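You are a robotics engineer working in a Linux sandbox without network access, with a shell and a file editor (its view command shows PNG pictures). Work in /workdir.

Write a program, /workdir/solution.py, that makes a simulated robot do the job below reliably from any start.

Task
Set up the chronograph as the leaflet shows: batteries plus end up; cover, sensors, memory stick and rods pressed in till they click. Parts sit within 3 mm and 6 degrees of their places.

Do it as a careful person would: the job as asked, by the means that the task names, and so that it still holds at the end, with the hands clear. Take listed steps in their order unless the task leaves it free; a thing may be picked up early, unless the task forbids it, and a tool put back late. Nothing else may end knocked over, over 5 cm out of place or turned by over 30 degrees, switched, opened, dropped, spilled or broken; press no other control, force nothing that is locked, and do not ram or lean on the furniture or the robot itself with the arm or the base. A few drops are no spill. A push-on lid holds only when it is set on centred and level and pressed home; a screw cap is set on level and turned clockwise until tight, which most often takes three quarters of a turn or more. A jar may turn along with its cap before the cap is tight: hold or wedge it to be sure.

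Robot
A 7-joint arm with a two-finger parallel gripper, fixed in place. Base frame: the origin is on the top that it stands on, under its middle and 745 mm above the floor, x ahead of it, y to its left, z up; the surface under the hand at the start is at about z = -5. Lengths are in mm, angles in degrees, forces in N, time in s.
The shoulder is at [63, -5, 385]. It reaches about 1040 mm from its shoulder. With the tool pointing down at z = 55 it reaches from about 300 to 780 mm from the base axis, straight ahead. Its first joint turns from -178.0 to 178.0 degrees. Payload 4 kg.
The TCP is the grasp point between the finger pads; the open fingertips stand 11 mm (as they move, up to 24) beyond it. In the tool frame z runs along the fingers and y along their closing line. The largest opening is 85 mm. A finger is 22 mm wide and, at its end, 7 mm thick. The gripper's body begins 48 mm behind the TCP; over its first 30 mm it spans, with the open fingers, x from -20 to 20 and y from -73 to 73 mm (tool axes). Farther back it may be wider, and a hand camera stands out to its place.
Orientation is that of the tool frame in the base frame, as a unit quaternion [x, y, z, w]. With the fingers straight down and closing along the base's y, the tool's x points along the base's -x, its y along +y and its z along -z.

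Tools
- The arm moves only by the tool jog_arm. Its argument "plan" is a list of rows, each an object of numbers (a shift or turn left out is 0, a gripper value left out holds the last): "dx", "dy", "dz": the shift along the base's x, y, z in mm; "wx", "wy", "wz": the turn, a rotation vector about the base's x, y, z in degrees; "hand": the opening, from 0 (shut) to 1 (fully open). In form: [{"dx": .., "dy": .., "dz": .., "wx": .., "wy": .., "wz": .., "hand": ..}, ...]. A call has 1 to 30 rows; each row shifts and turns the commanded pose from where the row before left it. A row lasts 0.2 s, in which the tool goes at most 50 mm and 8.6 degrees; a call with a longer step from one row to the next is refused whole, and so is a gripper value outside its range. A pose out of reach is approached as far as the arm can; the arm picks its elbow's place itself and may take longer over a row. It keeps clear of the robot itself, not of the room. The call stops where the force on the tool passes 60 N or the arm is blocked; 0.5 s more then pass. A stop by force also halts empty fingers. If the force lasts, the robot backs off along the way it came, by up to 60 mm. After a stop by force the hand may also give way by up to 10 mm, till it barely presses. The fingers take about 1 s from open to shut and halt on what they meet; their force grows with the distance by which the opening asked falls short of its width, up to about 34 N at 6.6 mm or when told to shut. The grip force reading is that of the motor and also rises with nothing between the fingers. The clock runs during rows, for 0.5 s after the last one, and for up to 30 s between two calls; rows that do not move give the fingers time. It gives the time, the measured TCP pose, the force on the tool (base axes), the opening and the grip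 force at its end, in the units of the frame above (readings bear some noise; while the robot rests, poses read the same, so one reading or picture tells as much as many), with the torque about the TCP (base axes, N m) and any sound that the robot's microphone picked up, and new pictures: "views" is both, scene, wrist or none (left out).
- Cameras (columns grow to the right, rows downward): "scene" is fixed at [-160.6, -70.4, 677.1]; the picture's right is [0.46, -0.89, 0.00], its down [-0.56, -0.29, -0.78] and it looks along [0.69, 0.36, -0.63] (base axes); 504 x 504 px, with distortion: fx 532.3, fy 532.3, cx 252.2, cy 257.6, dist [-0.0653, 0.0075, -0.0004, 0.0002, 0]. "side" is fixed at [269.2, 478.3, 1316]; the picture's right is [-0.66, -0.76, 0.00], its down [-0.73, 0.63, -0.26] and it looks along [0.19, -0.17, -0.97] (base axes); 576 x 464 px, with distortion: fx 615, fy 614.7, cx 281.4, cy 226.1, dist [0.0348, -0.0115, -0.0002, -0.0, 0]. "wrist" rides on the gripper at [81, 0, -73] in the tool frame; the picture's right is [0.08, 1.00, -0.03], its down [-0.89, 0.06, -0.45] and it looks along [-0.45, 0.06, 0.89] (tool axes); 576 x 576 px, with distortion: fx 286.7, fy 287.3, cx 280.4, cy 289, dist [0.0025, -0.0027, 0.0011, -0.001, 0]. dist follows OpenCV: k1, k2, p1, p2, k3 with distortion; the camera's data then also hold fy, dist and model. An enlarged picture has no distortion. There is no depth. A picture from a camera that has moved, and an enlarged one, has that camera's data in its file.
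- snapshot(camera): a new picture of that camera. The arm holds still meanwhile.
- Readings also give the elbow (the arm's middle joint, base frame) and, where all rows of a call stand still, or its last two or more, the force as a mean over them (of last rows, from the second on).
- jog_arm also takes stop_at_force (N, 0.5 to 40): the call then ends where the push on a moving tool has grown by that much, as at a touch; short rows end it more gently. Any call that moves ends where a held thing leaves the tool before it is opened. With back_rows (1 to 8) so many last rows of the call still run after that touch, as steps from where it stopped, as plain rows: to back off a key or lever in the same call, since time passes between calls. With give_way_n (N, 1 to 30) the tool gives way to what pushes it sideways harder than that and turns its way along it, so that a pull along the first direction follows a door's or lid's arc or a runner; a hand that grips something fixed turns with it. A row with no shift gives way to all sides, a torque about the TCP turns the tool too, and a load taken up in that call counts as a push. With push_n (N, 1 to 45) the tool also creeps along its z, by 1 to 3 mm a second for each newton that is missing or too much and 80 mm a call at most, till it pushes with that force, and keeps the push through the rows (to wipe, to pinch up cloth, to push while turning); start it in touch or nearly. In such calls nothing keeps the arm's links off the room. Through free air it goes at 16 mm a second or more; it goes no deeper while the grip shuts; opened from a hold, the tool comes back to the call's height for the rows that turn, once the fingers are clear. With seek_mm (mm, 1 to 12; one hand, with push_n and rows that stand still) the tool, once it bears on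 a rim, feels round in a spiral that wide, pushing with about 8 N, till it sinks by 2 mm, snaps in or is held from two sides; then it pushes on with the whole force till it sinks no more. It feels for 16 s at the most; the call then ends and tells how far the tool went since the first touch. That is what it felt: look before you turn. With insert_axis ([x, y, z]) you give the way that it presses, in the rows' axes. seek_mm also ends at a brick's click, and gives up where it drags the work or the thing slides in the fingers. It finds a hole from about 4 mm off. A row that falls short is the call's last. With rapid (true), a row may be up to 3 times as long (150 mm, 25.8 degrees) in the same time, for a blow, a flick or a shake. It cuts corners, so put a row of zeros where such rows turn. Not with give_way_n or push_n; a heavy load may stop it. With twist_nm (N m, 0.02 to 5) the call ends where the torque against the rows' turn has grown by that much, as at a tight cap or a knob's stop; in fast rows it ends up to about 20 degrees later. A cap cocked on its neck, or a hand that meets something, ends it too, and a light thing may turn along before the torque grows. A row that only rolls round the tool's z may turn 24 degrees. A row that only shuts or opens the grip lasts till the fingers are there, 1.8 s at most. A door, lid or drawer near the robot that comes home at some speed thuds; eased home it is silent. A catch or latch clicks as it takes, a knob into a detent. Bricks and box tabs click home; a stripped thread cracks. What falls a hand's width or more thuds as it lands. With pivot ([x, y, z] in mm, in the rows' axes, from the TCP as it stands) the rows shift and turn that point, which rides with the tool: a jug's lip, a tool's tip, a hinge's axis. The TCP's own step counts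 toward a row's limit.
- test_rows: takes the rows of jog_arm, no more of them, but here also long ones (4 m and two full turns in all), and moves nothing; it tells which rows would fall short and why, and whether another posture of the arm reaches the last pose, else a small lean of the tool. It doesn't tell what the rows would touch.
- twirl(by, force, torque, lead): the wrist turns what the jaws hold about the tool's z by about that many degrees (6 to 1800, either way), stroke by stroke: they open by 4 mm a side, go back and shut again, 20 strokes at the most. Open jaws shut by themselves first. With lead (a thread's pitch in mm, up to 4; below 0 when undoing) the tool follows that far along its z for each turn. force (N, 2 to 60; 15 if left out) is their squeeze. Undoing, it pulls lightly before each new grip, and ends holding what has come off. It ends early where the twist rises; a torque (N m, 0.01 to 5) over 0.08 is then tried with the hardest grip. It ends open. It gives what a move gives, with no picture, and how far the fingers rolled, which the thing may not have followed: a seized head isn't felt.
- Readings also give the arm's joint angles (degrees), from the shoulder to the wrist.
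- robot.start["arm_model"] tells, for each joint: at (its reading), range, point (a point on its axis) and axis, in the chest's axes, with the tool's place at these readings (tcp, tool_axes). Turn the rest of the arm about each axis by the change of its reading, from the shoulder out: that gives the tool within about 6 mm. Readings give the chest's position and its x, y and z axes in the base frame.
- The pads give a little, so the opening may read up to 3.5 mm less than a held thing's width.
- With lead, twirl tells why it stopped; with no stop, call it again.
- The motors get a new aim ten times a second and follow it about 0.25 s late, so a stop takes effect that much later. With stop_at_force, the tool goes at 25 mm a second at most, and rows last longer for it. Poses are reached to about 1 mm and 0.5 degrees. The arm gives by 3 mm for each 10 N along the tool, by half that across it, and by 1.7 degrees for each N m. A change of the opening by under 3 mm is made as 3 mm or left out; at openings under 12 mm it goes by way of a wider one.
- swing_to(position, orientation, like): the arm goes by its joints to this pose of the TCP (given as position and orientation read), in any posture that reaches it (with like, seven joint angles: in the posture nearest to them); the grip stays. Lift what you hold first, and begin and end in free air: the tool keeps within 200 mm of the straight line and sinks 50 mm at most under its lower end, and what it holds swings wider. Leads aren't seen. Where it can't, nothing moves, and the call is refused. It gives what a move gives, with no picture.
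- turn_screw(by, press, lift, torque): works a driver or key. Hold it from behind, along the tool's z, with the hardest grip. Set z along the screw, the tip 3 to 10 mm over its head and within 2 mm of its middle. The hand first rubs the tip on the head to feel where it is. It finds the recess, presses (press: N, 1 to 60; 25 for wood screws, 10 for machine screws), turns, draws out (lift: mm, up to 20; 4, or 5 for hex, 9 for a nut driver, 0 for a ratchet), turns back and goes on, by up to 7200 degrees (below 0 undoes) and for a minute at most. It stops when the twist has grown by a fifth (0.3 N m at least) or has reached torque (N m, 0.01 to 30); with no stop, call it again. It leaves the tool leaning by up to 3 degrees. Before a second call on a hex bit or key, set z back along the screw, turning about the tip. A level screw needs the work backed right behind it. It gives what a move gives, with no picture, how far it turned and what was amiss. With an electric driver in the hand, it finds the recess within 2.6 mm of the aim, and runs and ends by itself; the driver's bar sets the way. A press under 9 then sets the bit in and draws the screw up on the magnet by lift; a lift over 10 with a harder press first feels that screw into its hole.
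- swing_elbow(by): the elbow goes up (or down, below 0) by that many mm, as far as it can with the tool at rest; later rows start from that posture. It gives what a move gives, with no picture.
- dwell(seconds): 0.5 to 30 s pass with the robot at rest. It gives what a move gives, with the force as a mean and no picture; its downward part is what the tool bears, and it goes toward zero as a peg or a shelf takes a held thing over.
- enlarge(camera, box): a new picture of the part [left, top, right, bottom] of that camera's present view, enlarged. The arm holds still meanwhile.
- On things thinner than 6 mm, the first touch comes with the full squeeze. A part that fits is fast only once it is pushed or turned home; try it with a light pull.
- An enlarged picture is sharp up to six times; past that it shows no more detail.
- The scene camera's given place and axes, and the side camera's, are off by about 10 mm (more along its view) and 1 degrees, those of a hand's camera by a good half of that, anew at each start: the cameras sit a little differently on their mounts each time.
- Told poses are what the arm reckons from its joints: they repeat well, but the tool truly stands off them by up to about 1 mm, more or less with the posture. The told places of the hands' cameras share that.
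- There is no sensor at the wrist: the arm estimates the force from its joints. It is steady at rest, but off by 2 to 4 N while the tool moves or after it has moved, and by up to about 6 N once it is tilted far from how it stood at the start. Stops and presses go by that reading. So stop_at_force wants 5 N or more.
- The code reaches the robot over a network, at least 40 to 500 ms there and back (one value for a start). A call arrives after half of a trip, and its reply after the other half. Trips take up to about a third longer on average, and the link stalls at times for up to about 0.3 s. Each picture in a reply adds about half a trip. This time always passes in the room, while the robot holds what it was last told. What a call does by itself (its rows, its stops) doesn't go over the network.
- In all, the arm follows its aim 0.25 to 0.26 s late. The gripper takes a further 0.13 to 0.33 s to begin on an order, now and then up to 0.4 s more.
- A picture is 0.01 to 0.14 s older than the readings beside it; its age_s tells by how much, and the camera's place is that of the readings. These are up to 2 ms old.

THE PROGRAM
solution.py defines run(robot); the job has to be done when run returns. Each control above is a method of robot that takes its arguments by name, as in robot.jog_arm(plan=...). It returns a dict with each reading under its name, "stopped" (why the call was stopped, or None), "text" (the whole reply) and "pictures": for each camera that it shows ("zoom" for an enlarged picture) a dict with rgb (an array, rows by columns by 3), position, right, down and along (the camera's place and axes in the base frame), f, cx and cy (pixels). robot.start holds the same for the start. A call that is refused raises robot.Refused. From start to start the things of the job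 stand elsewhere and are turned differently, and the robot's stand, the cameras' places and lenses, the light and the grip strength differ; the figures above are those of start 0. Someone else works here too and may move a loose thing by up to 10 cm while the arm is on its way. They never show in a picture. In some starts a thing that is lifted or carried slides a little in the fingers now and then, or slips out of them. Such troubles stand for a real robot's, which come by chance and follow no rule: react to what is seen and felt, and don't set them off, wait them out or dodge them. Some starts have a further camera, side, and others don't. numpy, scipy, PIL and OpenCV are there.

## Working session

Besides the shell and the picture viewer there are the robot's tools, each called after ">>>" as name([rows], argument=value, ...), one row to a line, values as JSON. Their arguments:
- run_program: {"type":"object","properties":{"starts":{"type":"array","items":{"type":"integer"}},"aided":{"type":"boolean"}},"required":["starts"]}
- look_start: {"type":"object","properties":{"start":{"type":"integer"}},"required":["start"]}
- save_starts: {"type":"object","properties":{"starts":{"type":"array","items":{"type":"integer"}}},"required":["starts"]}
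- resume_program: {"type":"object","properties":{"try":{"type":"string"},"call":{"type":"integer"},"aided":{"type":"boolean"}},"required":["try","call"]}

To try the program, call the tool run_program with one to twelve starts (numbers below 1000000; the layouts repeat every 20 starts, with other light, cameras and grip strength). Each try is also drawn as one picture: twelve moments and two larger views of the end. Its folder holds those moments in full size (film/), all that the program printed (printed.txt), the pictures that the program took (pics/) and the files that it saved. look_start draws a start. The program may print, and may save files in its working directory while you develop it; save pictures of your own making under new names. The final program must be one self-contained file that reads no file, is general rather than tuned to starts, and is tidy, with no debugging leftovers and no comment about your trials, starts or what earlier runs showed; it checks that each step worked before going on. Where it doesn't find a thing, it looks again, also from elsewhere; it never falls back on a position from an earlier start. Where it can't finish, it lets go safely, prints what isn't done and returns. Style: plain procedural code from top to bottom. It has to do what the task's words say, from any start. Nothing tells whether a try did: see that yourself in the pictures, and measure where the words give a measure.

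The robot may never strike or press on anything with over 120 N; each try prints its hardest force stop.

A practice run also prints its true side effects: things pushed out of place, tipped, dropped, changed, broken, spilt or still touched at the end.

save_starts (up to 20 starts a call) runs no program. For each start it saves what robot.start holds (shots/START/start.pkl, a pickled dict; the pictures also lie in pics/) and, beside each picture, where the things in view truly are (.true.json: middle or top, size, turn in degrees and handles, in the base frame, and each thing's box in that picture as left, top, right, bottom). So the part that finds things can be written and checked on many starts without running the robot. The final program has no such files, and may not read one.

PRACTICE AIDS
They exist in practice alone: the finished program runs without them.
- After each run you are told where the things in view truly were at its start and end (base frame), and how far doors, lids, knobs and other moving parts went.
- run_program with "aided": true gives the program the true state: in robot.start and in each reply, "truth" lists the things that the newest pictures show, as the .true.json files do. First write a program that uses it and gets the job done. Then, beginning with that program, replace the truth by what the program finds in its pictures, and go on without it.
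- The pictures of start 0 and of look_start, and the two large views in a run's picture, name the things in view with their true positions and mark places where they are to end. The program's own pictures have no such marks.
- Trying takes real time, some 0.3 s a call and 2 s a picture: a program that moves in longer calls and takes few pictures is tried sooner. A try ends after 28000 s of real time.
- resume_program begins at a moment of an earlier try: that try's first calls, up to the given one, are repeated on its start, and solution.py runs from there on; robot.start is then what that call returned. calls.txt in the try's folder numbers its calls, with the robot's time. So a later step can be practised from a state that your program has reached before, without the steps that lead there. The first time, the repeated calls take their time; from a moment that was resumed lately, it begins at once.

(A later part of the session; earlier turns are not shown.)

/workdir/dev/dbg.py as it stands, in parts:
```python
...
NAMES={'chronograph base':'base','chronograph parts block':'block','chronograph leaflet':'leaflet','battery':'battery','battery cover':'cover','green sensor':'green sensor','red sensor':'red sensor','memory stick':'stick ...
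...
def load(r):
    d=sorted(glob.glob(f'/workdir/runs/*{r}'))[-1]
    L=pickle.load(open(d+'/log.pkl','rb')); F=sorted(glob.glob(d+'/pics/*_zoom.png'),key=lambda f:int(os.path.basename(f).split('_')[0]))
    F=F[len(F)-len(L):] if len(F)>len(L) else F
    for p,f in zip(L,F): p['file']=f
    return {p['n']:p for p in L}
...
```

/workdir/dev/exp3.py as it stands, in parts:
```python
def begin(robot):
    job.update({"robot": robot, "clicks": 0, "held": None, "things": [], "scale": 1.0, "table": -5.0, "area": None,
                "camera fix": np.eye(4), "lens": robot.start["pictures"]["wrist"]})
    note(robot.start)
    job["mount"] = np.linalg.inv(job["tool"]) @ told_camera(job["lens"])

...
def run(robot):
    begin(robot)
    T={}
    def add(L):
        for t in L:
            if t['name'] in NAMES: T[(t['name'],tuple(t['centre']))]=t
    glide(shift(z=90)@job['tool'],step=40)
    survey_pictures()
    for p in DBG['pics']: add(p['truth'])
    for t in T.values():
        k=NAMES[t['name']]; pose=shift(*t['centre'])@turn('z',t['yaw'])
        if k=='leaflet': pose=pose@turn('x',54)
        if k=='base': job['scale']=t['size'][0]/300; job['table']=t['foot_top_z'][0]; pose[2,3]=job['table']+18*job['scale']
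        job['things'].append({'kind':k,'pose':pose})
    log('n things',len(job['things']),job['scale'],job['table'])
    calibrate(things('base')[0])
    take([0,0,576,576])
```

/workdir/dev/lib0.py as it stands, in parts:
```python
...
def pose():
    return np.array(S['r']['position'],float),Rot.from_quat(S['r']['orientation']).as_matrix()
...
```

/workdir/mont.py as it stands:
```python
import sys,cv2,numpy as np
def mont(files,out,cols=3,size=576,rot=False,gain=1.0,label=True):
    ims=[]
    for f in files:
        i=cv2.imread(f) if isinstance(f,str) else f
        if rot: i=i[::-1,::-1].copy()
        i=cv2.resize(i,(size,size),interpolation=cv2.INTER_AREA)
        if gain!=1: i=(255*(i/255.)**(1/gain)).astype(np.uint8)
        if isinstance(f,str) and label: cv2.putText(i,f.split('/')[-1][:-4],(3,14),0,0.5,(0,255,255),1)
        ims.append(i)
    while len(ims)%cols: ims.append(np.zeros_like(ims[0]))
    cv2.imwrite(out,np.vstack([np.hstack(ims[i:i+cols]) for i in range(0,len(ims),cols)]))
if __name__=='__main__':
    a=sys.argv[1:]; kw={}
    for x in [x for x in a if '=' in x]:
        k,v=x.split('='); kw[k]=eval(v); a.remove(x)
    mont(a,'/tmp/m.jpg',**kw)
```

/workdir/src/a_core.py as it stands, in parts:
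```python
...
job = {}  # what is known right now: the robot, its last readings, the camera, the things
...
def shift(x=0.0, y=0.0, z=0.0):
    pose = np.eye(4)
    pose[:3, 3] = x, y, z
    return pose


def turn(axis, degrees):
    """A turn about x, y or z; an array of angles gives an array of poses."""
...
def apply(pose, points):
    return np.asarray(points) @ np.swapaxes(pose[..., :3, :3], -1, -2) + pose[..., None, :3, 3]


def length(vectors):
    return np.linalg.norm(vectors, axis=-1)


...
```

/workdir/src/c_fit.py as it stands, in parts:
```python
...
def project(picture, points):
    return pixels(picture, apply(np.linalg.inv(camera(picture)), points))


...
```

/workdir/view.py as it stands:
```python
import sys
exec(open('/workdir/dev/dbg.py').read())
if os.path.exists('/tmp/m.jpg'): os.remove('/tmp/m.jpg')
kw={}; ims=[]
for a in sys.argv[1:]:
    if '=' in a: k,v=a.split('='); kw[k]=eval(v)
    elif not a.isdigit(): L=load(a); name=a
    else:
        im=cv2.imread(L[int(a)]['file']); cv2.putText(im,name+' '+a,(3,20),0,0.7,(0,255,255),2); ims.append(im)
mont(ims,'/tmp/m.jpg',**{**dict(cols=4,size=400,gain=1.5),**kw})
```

>>> run_program(starts=[30,31,32,33,34,35,36,37,38,39], aided=true)

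```text
start 30: the program ran to its end; ended at 49 s after 43 calls; force stops 0; side effects: none; picture: runs/010_start30/film.png
truly, at the start (base frame, mm): chronograph base middle [338.0, 216.0, 14.0], turned -6.0 degrees; battery middle [935.0, 215.0, 19.0], turned 151.0 degrees; battery middle [510.0, 199.0, 19.0], turned 108.0 degrees; battery middle [570.0, 324.0, 19.0], turned -12.0 degrees; light screen middle [606.0, 212.0, 1.0], turned -14.0 degrees; light screen middle [553.0, 78.0, 1.0], turned -13.0 degrees; green sensor middle [767.0, 298.0, 9.0], turned -20.0 degrees; red sensor middle [723.0, -87.0, 9.0], turned 5.0 degrees; battery cover middle [365.0, 76.0, 9.0], turned -10.0 degrees; memory stick middle [765.0, 22.0, 29.0], turned 166.0 degrees; screen rod middle [711.0, 36.0, 71.0], turned 139.0 degrees; screen rod middle [724.0, 90.0, 71.0], turned 84.0 degrees; screen rod middle [738.0, 143.0, 71.0], turned -14.0 degrees; screen rod middle [751.0, 196.0, 71.0], turned 31.0 degrees; chronograph leaflet middle [557.0, 479.0, 123.0], turned -11.0 degrees
truly, at the end (base frame, mm): chronograph base middle [338.0, 216.0, 14.0], turned -6.0 degrees; battery middle [935.0, 215.0, 19.0], turned 151.0 degrees; battery middle [510.0, 199.0, 19.0], turned 108.0 degrees; battery middle [570.0, 324.0, 19.0], turned -12.0 degrees; light screen middle [606.0, 212.0, 1.0], turned -14.0 degrees; light screen middle [553.0, 78.0, 1.0], turned -13.0 degrees; green sensor middle [767.0, 298.0, 9.0], turned -20.0 degrees; red sensor middle [723.0, -87.0, 9.0], turned 5.0 degrees; battery cover middle [365.0, 76.0, 9.0], turned -10.0 degrees; memory stick middle [765.0, 22.0, 29.0], turned 166.0 degrees; screen rod middle [711.0, 36.0,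 71.0], turned 139.0 degrees; screen rod middle [724.0, 90.0, 71.0], turned 84.0 degrees; screen rod middle [738.0, 143.0, 71.0], turned -14.0 degrees; screen rod middle [751.0, 196.0, 71.0], turned 31.0 degrees; red paddle middle [142.0, 225.0, -1.0], turned -10.0 degrees; reducer ring middle [140.0, 340.0, 3.0], turned -100.0 degrees

start 31: the program ran to its end; ended at 66 s after 44 calls; force stops 0; side effects: none; picture: runs/010_start31/film.png
truly, at the start (base frame, mm): chronograph base middle [302.0, 131.0, 16.0], turned -76.0 degrees; battery middle [450.0, -220.0, 21.0], turned 7.0 degrees; battery middle [501.0, -254.0, 21.0], turned 77.0 degrees; battery middle [317.0, -403.0, 21.0], turned 53.0 degrees; light screen middle [259.0, -122.0, 2.0], turned 176.0 degrees; light screen middle [382.0, -122.0, 2.0], turned 131.0 degrees; green sensor middle [373.0, -377.0, 10.0], turned -1.0 degrees; red sensor middle [218.0, -408.0, 10.0], turned -79.0 degrees; battery cover middle [188.0, 57.0, 11.0], turned -92.0 degrees; memory stick middle [219.0, -317.0, 32.0], turned -89.0 degrees; screen rod middle [212.0, -258.0, 76.0], turned -4.0 degrees; screen rod middle [270.0, -251.0, 76.0], turned -108.0 degrees; screen rod middle [328.0, -244.0, 76.0], turned 26.0 degrees; screen rod middle [386.0, -237.0, 76.0], turned -50.0 degrees; chronograph leaflet middle [528.0, 51.0, 123.0], turned -79.0 degrees; chronograph parts block middle [302.0, -277.0, 7.0], turned -83.0 degrees
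truly, at the end (base frame, mm): chronograph base middle [302.0, 131.0, 16.0], turned -76.0 degrees; battery middle [450.0, -220.0, 21.0], turned 7.0 degrees; battery middle [501.0, -254.0, 21.0], turned 77.0 degrees; battery middle [317.0, -403.0, 21.0], turned 53.0 degrees; light screen middle [259.0, -122.0, 2.0], turned 176.0 degrees; light screen middle [382.0, -122.0, 2.0], turned 131.0 degrees; green sensor middle [373.0, -377.0, 10.0], turned -1.0 degrees; red sensor middle [218.0, -408.0, 10.0], turned -79.0 degrees; battery cover middle [188.0, 57.0, 11.0], turned -92.0 degrees; memory stick middle [219.0, -317.0, 32.0], turned -89.0 degrees; screen rod middle [212.0, -258.0, 76.0], turned -4.0 degrees; screen rod middle [270.0, -251.0, 76.0], turned -108.0 degrees; screen rod middle [328.0, -244.0, 76.0], turned 26.0 degrees; screen rod middle [386.0, -237.0, 76.0], turned -50.0 degrees; chronograph leaflet middle [528.0, 51.0, 123.0], turned -79.0 degrees; reducer ring middle [251.0, 352.0, 3.0], turned -167.0 degrees
truly, parts that move: blind slat turns from -2 (shut) to 82 (open) degrees: 0 at the start, 0 to 0 on the way, 0 at the end

start 32: the program ran to its end; ended at 70 s after 46 calls; force stops 0; side effects: none; picture: runs/010_start32/film.png
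truly, at the start (base frame, mm): chronograph base middle [256.0, 266.0, 14.0], turned -8.0 degrees; battery middle [351.0, 152.0, 19.0], turned 54.0 degrees; battery middle [546.0, 353.0, 19.0], turned -149.0 degrees; battery middle [771.0, 279.0, 19.0], turned 47.0 degrees; light screen middle [450.0, 239.0, 0.0], turned -7.0 degrees; light screen middle [526.0, 242.0, 0.0], turned -9.0 degrees; green sensor middle [723.0, -10.0, 8.0], turned -12.0 degrees; red sensor middle [670.0, 28.0, 8.0], turned -85.0 degrees; battery cover middle [353.0, 366.0, 9.0], turned -169.0 degrees; memory stick middle [684.0, 112.0, 29.0], turned -175.0 degrees; screen rod middle [626.0, 107.0, 73.0], turned -124.0 degrees; screen rod middle [621.0, 164.0, 73.0], turned -52.0 degrees; screen rod middle [616.0, 221.0, 73.0], turned 169.0 degrees; screen rod middle [611.0, 278.0, 73.0], turned 59.0 degrees; blind slat middle [837.0, -270.0, 383.0], turned to 0.0 degrees (shut -2.0, open 82.0)
truly, at the end (base frame, mm): chronograph base middle [256.0, 266.0, 14.0], turned -8.0 degrees; battery middle [351.0, 152.0, 19.0], turned 54.0 degrees; battery middle [546.0, 353.0, 19.0], turned -149.0 degrees; battery middle [771.0, 279.0, 19.0], turned 47.0 degrees; light screen middle [450.0, 239.0, 0.0], turned -7.0 degrees; light screen middle [526.0, 242.0, 0.0], turned -9.0 degrees; green sensor middle [723.0, -10.0, 8.0], turned -12.0 degrees; red sensor middle [670.0, 28.0, 8.0], turned -85.0 degrees; battery cover middle [353.0, 366.0, 9.0], turned -169.0 degrees; memory stick middle [684.0, 112.0, 29.0], turned -175.0 degrees; screen rod middle [626.0, 107.0, 73.0], turned -124.0 degrees; screen rod middle [621.0, 164.0, 73.0], turned -52.0 degrees; screen rod middle [616.0, 221.0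, 73.0], turned 169.0 degrees; screen rod middle [611.0, 278.0, 73.0], turned 59.0 degrees; red paddle middle [44.0, 285.0, -2.0], turned -4.0 degrees; reducer ring middle [61.0, 373.0, 1.0], turned -121.0 degrees
truly, parts that move: blind slat turns from -2 (shut) to 82 (open) degrees: 0 at the start, 0 to 0 on the way, 0 at the end

start 33: the program ran to its end; ended at 60 s after 43 calls; force stops 0; side effects: none; picture: runs/010_start33/film.png
truly, at the start (base frame, mm): chronograph base middle [121.0, 307.0, 16.0], turned 16.0 degrees; battery middle [476.0, 471.0, 21.0], turned -149.0 degrees; battery middle [642.0, 477.0, 21.0], turned 17.0 degrees; battery middle [697.0, 178.0, 21.0], turned 96.0 degrees; light screen middle [343.0, 287.0, 3.0], turned 4.0 degrees; light screen middle [304.0, 414.0, 3.0], turned -175.0 degrees; green sensor middle [542.0, 548.0, 11.0], turned 174.0 degrees; red sensor middle [672.0, 248.0, 11.0], turned 44.0 degrees; battery cover middle [216.0, 435.0, 11.0], turned -152.0 degrees; memory stick middle [475.0, 229.0, 30.0], turned -174.0 degrees; screen rod middle [422.0, 223.0, 71.0], turned -31.0 degrees; screen rod middle [416.0, 276.0, 71.0], turned 74.0 degrees; screen rod middle [411.0, 329.0, 71.0], turned 124.0 degrees; screen rod middle [406.0, 382.0, 71.0], turned -100.0 degrees; chronograph leaflet middle [254.0, 607.0, 125.0], turned 11.0 degrees; chronograph parts block middle [441.0, 305.0, 8.0], turned 6.0 degrees
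truly, at the end (base frame, mm): chronograph base middle [121.0, 307.0, 16.0], turned 16.0 degrees; battery middle [476.0, 471.0, 21.0], turned -149.0 degrees; battery middle [642.0, 477.0, 21.0], turned 17.0 degrees; battery middle [697.0, 178.0, 21.0], turned 96.0 degrees; light screen middle [343.0, 287.0, 3.0], turned 4.0 degrees; light screen middle [304.0, 414.0, 3.0], turned -175.0 degrees; green sensor middle [542.0, 548.0, 11.0], turned 174.0 degrees; red sensor middle [672.0, 248.0, 11.0], turned 44.0 degrees; battery cover middle [216.0, 435.0, 11.0], turned -152.0 degrees; memory stick middle [475.0, 229.0, 30.0], turned -174.0 degrees; screen rod middle [422.0, 223.0, 71.0], turned -31.0 degrees; screen rod middle [416.0, 276.0, 71.0], turned 74.0 degrees; screen rod middle [411.0, 329.0, 71.0], turned 124.0 degrees; screen rod middle [406.0, 382.0, 71.0], turned -100.0 degrees; reducer ring middle [-85.0, 337.0, 6.0], turned -106.0 degrees; red paddle middle [-36.0, 187.0, 1.0], turned 49.0 degrees
truly, parts that move: blind slat turns from -2 (shut) to 82 (open) degrees: 0 at the start, 0 to 0 on the way, 0 at the end

start 34: the program ran to its end; ended at 56 s after 45 calls; force stops 0; side effects: none; picture: runs/010_start34/film.png
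truly, at the start (base frame, mm): chronograph base middle [321.0, 184.0, 20.0], turned -15.0 degrees; battery middle [609.0, 250.0, 25.0], turned -94.0 degrees; battery middle [769.0, 247.0, 25.0], turned -169.0 degrees; battery middle [776.0, -101.0, 25.0], turned 31.0 degrees; light screen middle [521.0, 180.0, 7.0], turned -10.0 degrees; light screen middle [608.0, 126.0, 7.0], turned 7.0 degrees; green sensor middle [683.0, -87.0, 15.0], turned -62.0 degrees; red sensor middle [835.0, 109.0, 15.0], turned -17.0 degrees; battery cover middle [462.0, 286.0, 15.0], turned 2.0 degrees; memory stick middle [745.0, -3.0, 35.0], turned -9.0 degrees; screen rod middle [689.0, 7.0, 78.0], turned 175.0 degrees; screen rod middle [699.0, 63.0, 78.0], turned 117.0 degrees; screen rod middle [709.0, 119.0, 78.0], turned -82.0 degrees; screen rod middle [719.0, 174.0, 78.0], turned -43.0 degrees; chronograph leaflet middle [558.0, 427.0, 131.0], turned -13.0 degrees
truly, at the end (base frame, mm): chronograph base middle [321.0, 184.0, 20.0], turned -15.0 degrees; battery middle [609.0, 250.0, 25.0], turned -94.0 degrees; battery middle [769.0, 247.0, 25.0], turned -169.0 degrees; battery middle [776.0, -101.0, 25.0], turned 31.0 degrees; light screen middle [521.0, 180.0, 7.0], turned -10.0 degrees; light screen middle [608.0, 126.0, 7.0], turned 7.0 degrees; green sensor middle [683.0, -87.0, 15.0], turned -62.0 degrees; red sensor middle [835.0, 109.0, 15.0], turned -17.0 degrees; battery cover middle [462.0, 286.0, 15.0], turned 2.0 degrees; memory stick middle [745.0, -3.0, 35.0], turned -9.0 degrees; screen rod middle [689.0, 7.0, 78.0], turned 175.0 degrees; screen rod middle [699.0, 63.0, 78.0], turned 117.0 degrees; screen rod middle [709.0, 119.0, 78.0], turned -82.0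 degrees; screen rod middle [719.0, 174.0, 78.0], turned -43.0 degrees; red paddle middle [121.0, 238.0, 5.0], turned -14.0 degrees; reducer ring middle [165.0, 328.0, 9.0], turned -119.0 degrees

start 35: the program ran to its end; ended at 57 s after 44 calls; force stops 0; side effects: none; picture: runs/010_start35/film.png
truly, at the start (base frame, mm): chronograph base middle [290.0, 135.0, 16.0], turned -87.0 degrees; battery middle [200.0, -368.0, 21.0], turned -30.0 degrees; battery middle [162.0, 31.0, 21.0], turned 120.0 degrees; battery middle [219.0, -399.0, 21.0], turned 131.0 degrees; light screen middle [468.0, -248.0, 2.0], turned -167.0 degrees; light screen middle [336.0, -118.0, 2.0], turned 16.0 degrees; green sensor middle [421.0, -368.0, 10.0], turned 134.0 degrees; red sensor middle [186.0, -39.0, 10.0], turned -45.0 degrees; battery cover middle [403.0, -12.0, 11.0], turned -120.0 degrees; memory stick middle [199.0, -313.0, 32.0], turned 98.0 degrees; screen rod middle [191.0, -255.0, 76.0], turned -105.0 degrees; screen rod middle [248.0, -247.0, 76.0], turned 17.0 degrees; screen rod middle [306.0, -239.0, 76.0], turned 140.0 degrees; screen rod middle [364.0, -230.0, 76.0], turned -73.0 degrees; chronograph leaflet middle [580.0, -1.0, 118.0], turned -83.0 degrees; chronograph parts block middle [281.0, -272.0, 7.0], turned -82.0 degrees
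truly, at the end (base frame, mm): chronograph base middle [290.0, 135.0, 16.0], turned -87.0 degrees; battery middle [200.0, -368.0, 21.0], turned -30.0 degrees; battery middle [162.0, 31.0, 21.0], turned 120.0 degrees; battery middle [219.0, -399.0, 21.0], turned 131.0 degrees; light screen middle [468.0, -248.0, 2.0], turned -167.0 degrees; light screen middle [336.0, -118.0, 2.0], turned 16.0 degrees; green sensor middle [421.0, -368.0, 10.0], turned 134.0 degrees; red sensor middle [186.0, -39.0, 10.0], turned -45.0 degrees; battery cover middle [403.0, -12.0, 11.0], turned -120.0 degrees; memory stick middle [199.0, -313.0, 32.0], turned 98.0 degrees; screen rod middle [191.0, -255.0, 76.0], turned -105.0 degrees; screen rod middle [248.0, -247.0, 76.0], turned 17.0 degrees; screen rod middle [306.0, -239.0, 76.0], turned 140.0 degrees; screen rod middle [364.0, -230.0, 76.0], turned -73.0 degrees; red paddle middle [208.0, 326.0, 0.0], turned -84.0 degrees; reducer ring middle [340.0, 347.0, 4.0], turned -176.0 degrees
truly, parts that move: blind slat turns from -2 (shut) to 82 (open) degrees: 0 at the start, 0 to 0 on the way, 0 at the end

start 36: the program ran to its end; ended at 70 s after 44 calls; force stops 0; side effects: none; picture: runs/010_start36/film.png
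truly, at the start (base frame, mm): chronograph base middle [327.0, 288.0, 14.0], turned -1.0 degrees; battery middle [746.0, 389.0, 19.0], turned 154.0 degrees; battery middle [504.0, 261.0, 19.0], turned 119.0 degrees; battery middle [766.0, 84.0, 19.0], turned -166.0 degrees; light screen middle [531.0, 369.0, 0.0], turned 176.0 degrees; light screen middle [590.0, 222.0, 0.0], turned -15.0 degrees; green sensor middle [816.0, 151.0, 8.0], turned -144.0 degrees; red sensor middle [850.0, 368.0, 8.0], turned -98.0 degrees; battery cover middle [398.0, 410.0, 9.0], turned 134.0 degrees; memory stick middle [736.0, 165.0, 29.0], turned -178.0 degrees; screen rod middle [678.0, 164.0, 72.0], turned -140.0 degrees; screen rod middle [676.0, 221.0, 72.0], turned -68.0 degrees; screen rod middle [674.0, 278.0, 72.0], turned 47.0 degrees; screen rod middle [673.0, 334.0, 72.0], turned 83.0 degrees
truly, at the end (base frame, mm): chronograph base middle [327.0, 288.0, 14.0], turned -1.0 degrees; battery middle [746.0, 389.0, 19.0], turned 154.0 degrees; battery middle [504.0, 261.0, 19.0], turned 119.0 degrees; battery middle [766.0, 84.0, 19.0], turned -166.0 degrees; light screen middle [531.0, 369.0, 0.0], turned 176.0 degrees; light screen middle [590.0, 222.0, 0.0], turned -15.0 degrees; green sensor middle [816.0, 151.0, 8.0], turned -144.0 degrees; red sensor middle [850.0, 368.0, 8.0], turned -98.0 degrees; battery cover middle [398.0, 410.0, 9.0], turned 134.0 degrees; memory stick middle [736.0, 165.0, 29.0], turned -178.0 degrees; screen rod middle [678.0, 164.0, 72.0], turned -140.0 degrees; screen rod middle [676.0, 221.0, 72.0], turned -68.0 degrees; screen rod middle [674.0, 278.0, 72.0], turned 47.0 degrees; screen rod middle [673.0, 334.0, 72.0], turned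 83.0 degrees; red paddle middle [121.0, 250.0, -2.0], turned 5.0 degrees; reducer ring middle [147.0, 386.0, 2.0], turned -115.0 degrees

start 37: the program ran to its end; ended at 57 s after 45 calls; force stops 0; side effects: none; picture: runs/010_start37/film.png
truly, at the start (base frame, mm): chronograph base middle [197.0, 290.0, 10.0], turned -3.0 degrees; battery middle [734.0, 362.0, 15.0], turned 14.0 degrees; battery middle [509.0, 411.0, 15.0], turned -168.0 degrees; battery middle [751.0, 279.0, 15.0], turned -99.0 degrees; light screen middle [418.0, 347.0, -3.0], turned -6.0 degrees; light screen middle [309.0, 399.0, -3.0], turned -119.0 degrees; green sensor middle [638.0, 387.0, 5.0], turned -158.0 degrees; red sensor middle [773.0, 241.0, 5.0], turned 48.0 degrees; battery cover middle [295.0, 180.0, 5.0], turned 19.0 degrees; memory stick middle [637.0, 133.0, 24.0], turned -142.0 degrees; screen rod middle [594.0, 100.0, 66.0], turned -174.0 degrees; screen rod middle [561.0, 143.0, 66.0], turned 61.0 degrees; screen rod middle [528.0, 185.0, 66.0], turned 33.0 degrees; screen rod middle [495.0, 228.0, 66.0], turned 172.0 degrees; chronograph leaflet middle [386.0, 571.0, 113.0], turned 0.0 degrees; chronograph parts block middle [566.0, 180.0, 2.0], turned 38.0 degrees
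truly, at the end (base frame, mm): chronograph base middle [197.0, 290.0, 10.0], turned -3.0 degrees; battery middle [734.0, 362.0, 15.0], turned 14.0 degrees; battery middle [509.0, 411.0, 15.0], turned -168.0 degrees; battery middle [751.0, 279.0, 15.0], turned -99.0 degrees; light screen middle [418.0, 347.0, -3.0], turned -6.0 degrees; light screen middle [309.0, 399.0, -3.0], turned -119.0 degrees; green sensor middle [638.0, 387.0, 5.0], turned -158.0 degrees; red sensor middle [773.0, 241.0, 5.0], turned 48.0 degrees; battery cover middle [295.0, 180.0, 5.0], turned 19.0 degrees; memory stick middle [637.0, 133.0, 24.0], turned -142.0 degrees; screen rod middle [594.0, 100.0, 66.0], turned -174.0 degrees; screen rod middle [561.0, 143.0, 66.0], turned 61.0 degrees; screen rod middle [528.0, 185.0, 66.0], turned 33.0 degrees; screen rod middle [495.0, 228.0, 66.0], turned 172.0 degrees; red paddle middle [34.0, 174.0, -5.0], turned -41.0 degrees; reducer ring middle [3.0, 384.0, 0.0], turned -50.0 degrees
truly, parts that move: blind slat turns from -2 (shut) to 82 (open) degrees: 0 at the start, 0 to 0 on the way, 0 at the end

start 38: the program ran to its end; ended at 54 s after 45 calls; force stops 0; side effects: none; picture: runs/010_start38/film.png
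truly, at the start (base frame, mm): chronograph base middle [223.0, 256.0, 20.0], turned 137.0 degrees; battery middle [342.0, 110.0, 24.0], turned 167.0 degrees; battery middle [662.0, -99.0, 24.0], turned 168.0 degrees; battery middle [567.0, -233.0, 24.0], turned 2.0 degrees; light screen middle [423.0, 173.0, 6.0], turned -11.0 degrees; light screen middle [266.0, -5.0, 6.0], turned -28.0 degrees; green sensor middle [401.0, 70.0, 14.0], turned -18.0 degrees; red sensor middle [725.0, 3.0, 14.0], turned -11.0 degrees; battery cover middle [209.0, 73.0, 15.0], turned -15.0 degrees; memory stick middle [523.0, -69.0, 34.0], turned 154.0 degrees; screen rod middle [473.0, -45.0, 76.0], turned -122.0 degrees; screen rod middle [497.0, 5.0, 76.0], turned 107.0 degrees; screen rod middle [521.0, 55.0, 76.0], turned 57.0 degrees; screen rod middle [545.0, 104.0, 76.0], turned -147.0 degrees; chronograph leaflet middle [479.0, 342.0, 130.0], turned -32.0 degrees; chronograph parts block middle [534.0, 17.0, 11.0], turned -26.0 degrees
truly, at the end (base frame, mm): chronograph base middle [223.0, 256.0, 20.0], turned 137.0 degrees; battery middle [342.0, 110.0, 24.0], turned 167.0 degrees; battery middle [567.0, -233.0, 24.0], turned 2.0 degrees; light screen middle [423.0, 173.0, 6.0], turned -11.0 degrees; light screen middle [266.0, -5.0, 6.0], turned -28.0 degrees; green sensor middle [401.0, 70.0, 14.0], turned -18.0 degrees; red sensor middle [725.0, 3.0, 14.0], turned -11.0 degrees; battery cover middle [209.0, 73.0, 15.0], turned -15.0 degrees; screen rod middle [473.0, -45.0, 76.0], turned -122.0 degrees; screen rod middle [497.0, 5.0, 76.0], turned 107.0 degrees; screen rod middle [521.0, 55.0, 76.0], turned 57.0 degrees; screen rod middle [545.0, 104.0, 76.0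], turned -147.0 degrees; reducer ring middle [34.0, 339.0, 9.0], turned -124.0 degrees; chronograph leaflet middle [479.0, 342.0, 130.0], turned -32.0 degrees; red paddle middle [-51.0, 207.0, 4.0], turned -48.0 degrees; yellow paddle middle [15.0, 406.0, 4.0], turned -42.0 degrees
truly, parts that move: blind slat turns from -2 (shut) to 82 (open) degrees: 0 at the start, 0 to 0 on the way, 0 at the end

start 39: the program ran to its end; ended at 63 s after 45 calls; force stops 0; side effects: none; picture: runs/010_start39/film.png
truly, at the start (base frame, mm): chronograph base middle [360.0, 186.0, 18.0], turned 164.0 degrees; battery middle [761.0, 21.0, 22.0], turned -25.0 degrees; battery middle [836.0, 130.0, 22.0], turned 10.0 degrees; battery middle [536.0, 299.0, 22.0], turned -5.0 degrees; light screen middle [788.0, 246.0, 5.0], turned 173.0 degrees; light screen middle [460.0, -6.0, 5.0], turned -130.0 degrees; green sensor middle [592.0, 45.0, 13.0], turned 90.0 degrees; red sensor middle [772.0, -91.0, 13.0], turned -159.0 degrees; battery cover middle [268.0, 32.0, 13.0], turned -11.0 degrees; memory stick middle [708.0, 7.0, 31.0], turned 166.0 degrees; screen rod middle [658.0, 20.0, 70.0], turned -158.0 degrees; screen rod middle [670.0, 70.0, 70.0], turned 69.0 degrees; screen rod middle [683.0, 119.0, 70.0], turned -79.0 degrees; screen rod middle [695.0, 169.0, 70.0], turned -170.0 degrees; chronograph parts block middle [702.0, 88.0, 10.0], turned -14.0 degrees; chronograph leaflet middle [542.0, 420.0, 125.0], turned -17.0 degrees
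truly, at the end (base frame, mm): chronograph base middle [360.0, 186.0, 18.0], turned 164.0 degrees; battery middle [761.0, 21.0, 22.0], turned -25.0 degrees; battery middle [836.0, 130.0, 22.0], turned 10.0 degrees; battery middle [536.0, 299.0, 22.0], turned -5.0 degrees; light screen middle [788.0, 246.0, 5.0], turned 173.0 degrees; light screen middle [460.0, -6.0, 5.0], turned -130.0 degrees; green sensor middle [592.0, 45.0, 13.0], turned 90.0 degrees; red sensor middle [772.0, -91.0, 13.0], turned -159.0 degrees; battery cover middle [268.0, 32.0, 13.0], turned -11.0 degrees; memory stick middle [708.0, 7.0, 31.0], turned 166.0 degrees; screen rod middle [658.0, 20.0, 70.0], turned -158.0 degrees; screen rod middle [670.0, 70.0, 70.0], turned 69.0 degrees; screen rod middle [683.0, 119.0, 70.0], turned -79.0 degrees; screen rod middle [695.0, 169.0, 70.0], turned -170.0 degrees; reducer ring middle [138.0, 266.0, 7.0], turned -157.0 degrees; red paddle middle [99.0, 183.0, 4.0], turned -14.0 degrees
```

```bash
cd /workdir && for d in runs/009_* runs/010_*; do echo -n "$d "; grep -hE "^n things|^table|^CAL" $d/log.txt | sed -e 's/CAL \[.*\]//' | awk '{for(i=1;i<=NF;i++) if($i+0==$i) printf "%.3f ",$i}'; echo; done; python3 view.py start20 17 start21 12 start22 12 start23 12 start24 8 start25 12 start26 12 start27 12 start28 12 start29 12 start30 12 start31 12 start32 12 start33 12 start34 12 start35 12 start36 12 start37 12 start38 12 start39 12 cols=5 size=330 gain=1 2>&1 | tail -1
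```

```text
runs/009_start20 15.000 0.970 -5.000 -0.054 0.914 1704.000 -5.059 0.969 
runs/009_start21 15.000 0.980 -10.000 0.073 0.894 1678.000 -10.329 0.981 
runs/009_start22 16.000 0.933 -1.000 0.715 0.809 1513.000 -2.736 0.940 
runs/009_start23 15.000 0.950 -3.000 0.032 0.988 1888.000 -4.091 0.950 
runs/009_start24 16.000 1.023 -5.000 0.084 0.960 1774.000 -5.152 1.024 
runs/009_start25 15.000 1.073 -2.000 0.004 0.962 1736.000 -2.091 1.073 
runs/009_start26 15.000 1.067 -1.000 0.108 0.822 1493.000 -0.624 1.068 
runs/009_start27 15.000 1.000 -1.000 -0.027 0.939 1662.000 -1.003 1.000 
runs/009_start28 15.000 1.023 -2.000 -0.215 0.963 1790.000 -1.809 1.021 
runs/009_start29 15.000 0.953 -4.000 0.306 0.948 1757.000 -4.499 0.956 
runs/010_start30 15.000 1.003 -6.000 0.078 0.849 1516.000 -6.555 1.004 
runs/010_start31 16.000 1.063 -6.000 0.440 0.960 1624.000 -5.887 1.068 
runs/010_start32 15.000 1.037 -7.000 0.270 0.951 1709.000 -7.771 1.039 
runs/010_start33 16.000 0.963 -3.000 0.106 0.961 1836.000 -3.525 0.964 
runs/010_start34 15.000 1.027 -1.000 0.383 0.774 1390.000 -2.202 1.031 
runs/010_start35 16.000 1.060 -5.000 -0.200 0.966 1717.000 -4.470 1.058 
runs/010_start36 14.000 1.037 -7.000 -0.153 0.970 1704.000 -6.986 1.035 
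runs/010_start37 15.000 0.977 -10.000 0.086 0.988 1853.000 -9.202 0.978 
runs/010_start38 16.000 1.003 -1.000 0.294 0.949 1625.000 -0.958 1.006 
runs/010_start39 15.000 0.933 -1.000 -0.065 0.951 1767.000 -0.882 0.933 
KeyError: 17
```

```bash
cd /workdir
cat > /tmp/a.py <<'E'
exec(open('/workdir/dev/dbg.py').read())
ims=[]
for s in range(20,40):
    L=load(f'start{s}')
    c=[p for p in L.values() if p['tag'].startswith('survey') and p['f']>400]
    p=max(c,key=lambda p:sum(t['name'] in NAMES for t in p['truth']))
    im=cv2.imread(p['file']); cv2.putText(im,f"{s} #{p['n']}",(3,25),0,0.9,(0,255,255),2); ims.append(im)
mont(ims,'/tmp/m.jpg',cols=5,size=380,gain=1)
E
python3 /tmp/a.py
```

```text
(no output)
```

View /tmp/m.jpg

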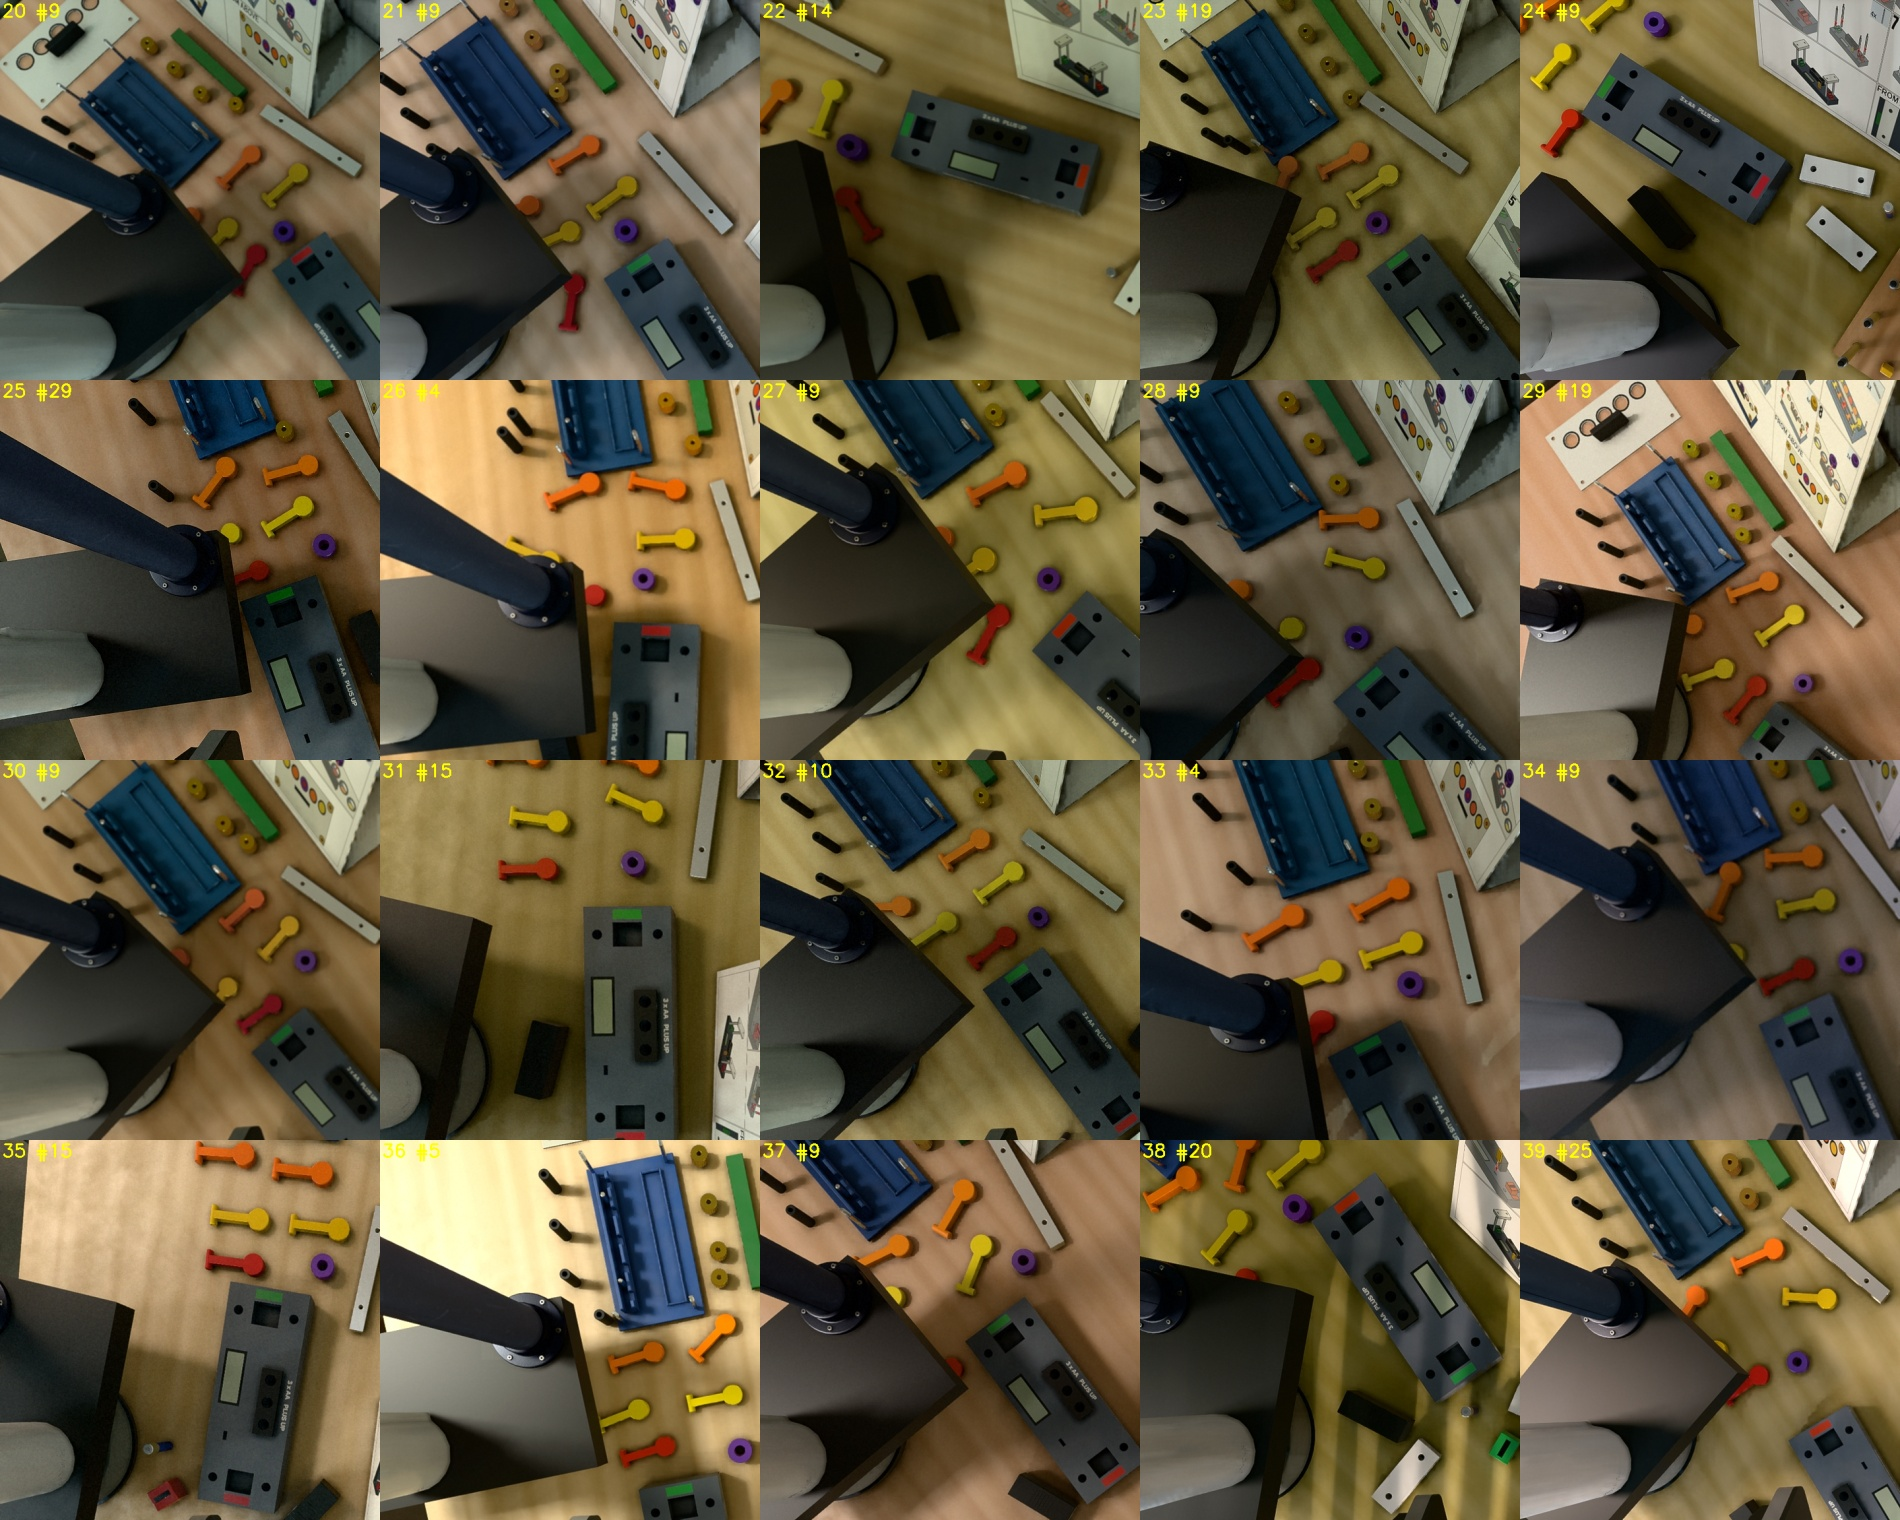

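```bash
cd /workdir && cat >> dev/dbg.py <<'E'
def true_things(L):
    T={}
    for p in L.values():
        if p['tag'].startswith('survey'):
            for t in p['truth']:
                if t['name'] in NAMES: T[(t['name'],tuple(t['centre']))]=t
    out=[]
    for t in T.values():
        k=NAMES[t['name']]; pose=shift(*t['centre'])@turn('z',t['yaw'])
        if any(o['kind']==k and length(o['pose'][:3,3]-pose[:3,3])<5 for o in out): continue
        if k=='leaflet': pose=pose@turn('x',54)
        out.append({'kind':k,'pose':pose,'t':t})
    return out
E
cat > /tmp/a.py <<'E'
exec(open('/workdir/dev/dbg.py').read())
ims=[]
for s in range(20,40):
    L=load(f'start{s}'); T=true_things(L); job['camera fix']=np.eye(4)
    c=[p for p in L.values() if p['tag'].startswith('survey') and p['f']>400]
    m=np.mean([t['pose'][:3,3] for t in T if t['kind']=='rod'],0); m[2]=10
    p=min(c,key=lambda p:length(project(p,m)[0]-[288,330]))
    im=cv2.imread(p['file']); cv2.putText(im,f"{s} #{p['n']}",(3,25),0,0.9,(0,255,255),2); ims.append(im)
mont(ims,'/tmp/m.jpg',cols=5,size=400,gain=1)
E
python3 /tmp/a.py
```

```text
(no output)
```

View /tmp/m.jpg

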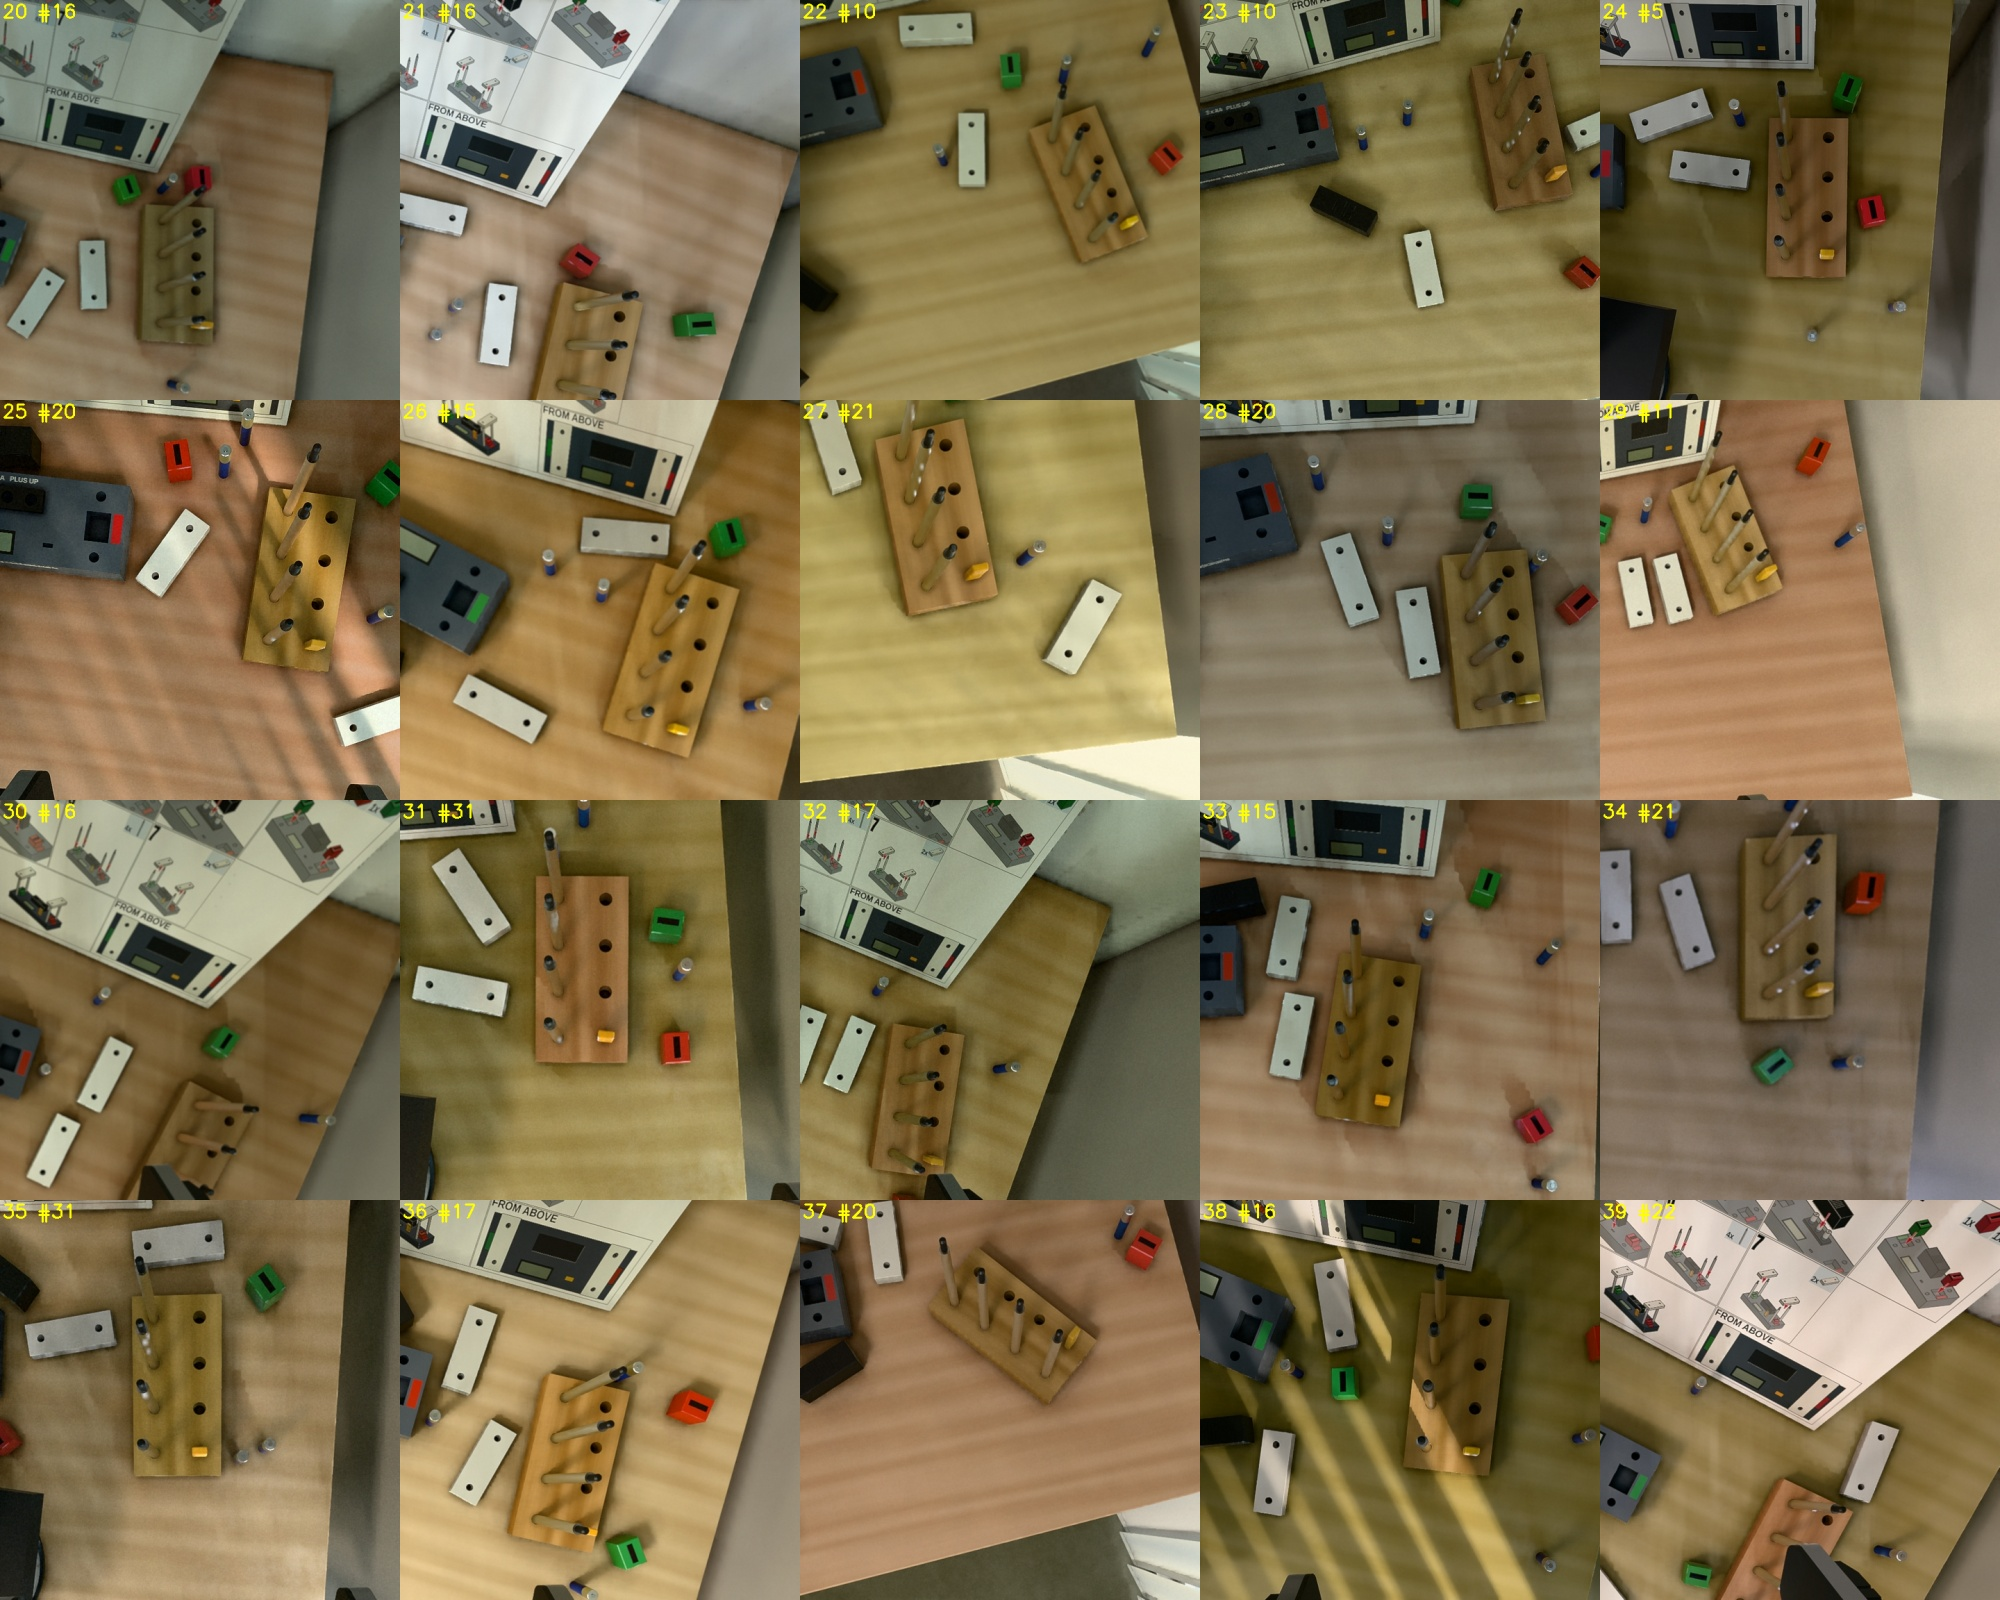

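```bash
cd /workdir && cat > /tmp/a.py <<'E'
exec(open('/workdir/dev/dbg.py').read())
ims=[]
for s in range(20,40):
    L=load(f'start{s}'); T=true_things(L); last=L[max(L)]; job['camera fix']=last['state']['camera fix']
    c=[p for p in L.values() if p['tag'].startswith('survey') and p['f']>400]
    l=[t for t in T if t['kind']=='leaflet']
    if not l: print(s,'none'); ims.append(np.zeros((350,440,3),np.uint8)); continue
    l=l[0]
    X,Y=np.meshgrid(np.arange(-220,220),np.arange(175,-175,-1))
    P=apply(l['pose'],np.stack([X,Y,0*X],-1).reshape(-1,3))
    def ins(p):
        q=project(p,P[::50]); return ((q>0)&(q<576)).all(1).mean()
    p=max(c,key=ins)
    im=cv2.remap(cv2.imread(p['file']),project(p,P).reshape(350,440,2).astype(np.float32),None,cv2.INTER_CUBIC); cv2.putText(im,f"{s}",(3,25),0,0.7,(0,0,255),2); ims.append(im)
    print(s,l['t']['size'],l['t']['foot_top_z'],end='; ')
cv2.imwrite('/tmp/m.jpg',np.vstack([np.hstack(ims[i:i+4]) for i in range(0,20,4)]))
E
python3 /tmp/a.py
```

```text
20 [411.0, 189.0, 260.0] [-5.0, 254.0]; 21 [400.0, 183.0, 252.0] [-10.0, 243.0]; 22 [400.0, 184.0, 253.0] [-1.0, 252.0]; 23 [406.0, 186.0, 256.0] [-3.0, 254.0]; 24 [417.0, 191.0, 263.0] [-5.0, 258.0]; 25 [410.0, 188.0, 259.0] [-2.0, 256.0]; 26 [401.0, 184.0, 253.0] [-1.0, 252.0]; 27 [418.0, 192.0, 264.0] [-1.0, 263.0]; 28 [418.0, 192.0, 264.0] [-2.0, 262.0]; 29 [393.0, 180.0, 248.0] [-4.0, 244.0]; 30 [411.0, 188.0, 259.0] [-6.0, 253.0]; 31 [407.0, 187.0, 257.0] [-6.0, 251.0]; 32 [399.0, 183.0, 252.0] [-7.0, 245.0]; 33 [407.0, 187.0, 257.0] [-3.0, 254.0]; 34 [417.0, 191.0, 264.0] [-1.0, 263.0]; 35 [392.0, 180.0, 247.0] [-5.0, 242.0]; 36 none
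37 [388.0, 178.0, 245.0] [-10.0, 236.0]; 38 [414.0, 190.0, 262.0] [-1.0, 261.0]; 39 [401.0, 184.0, 253.0] [-1.0, 252.0]; 
```

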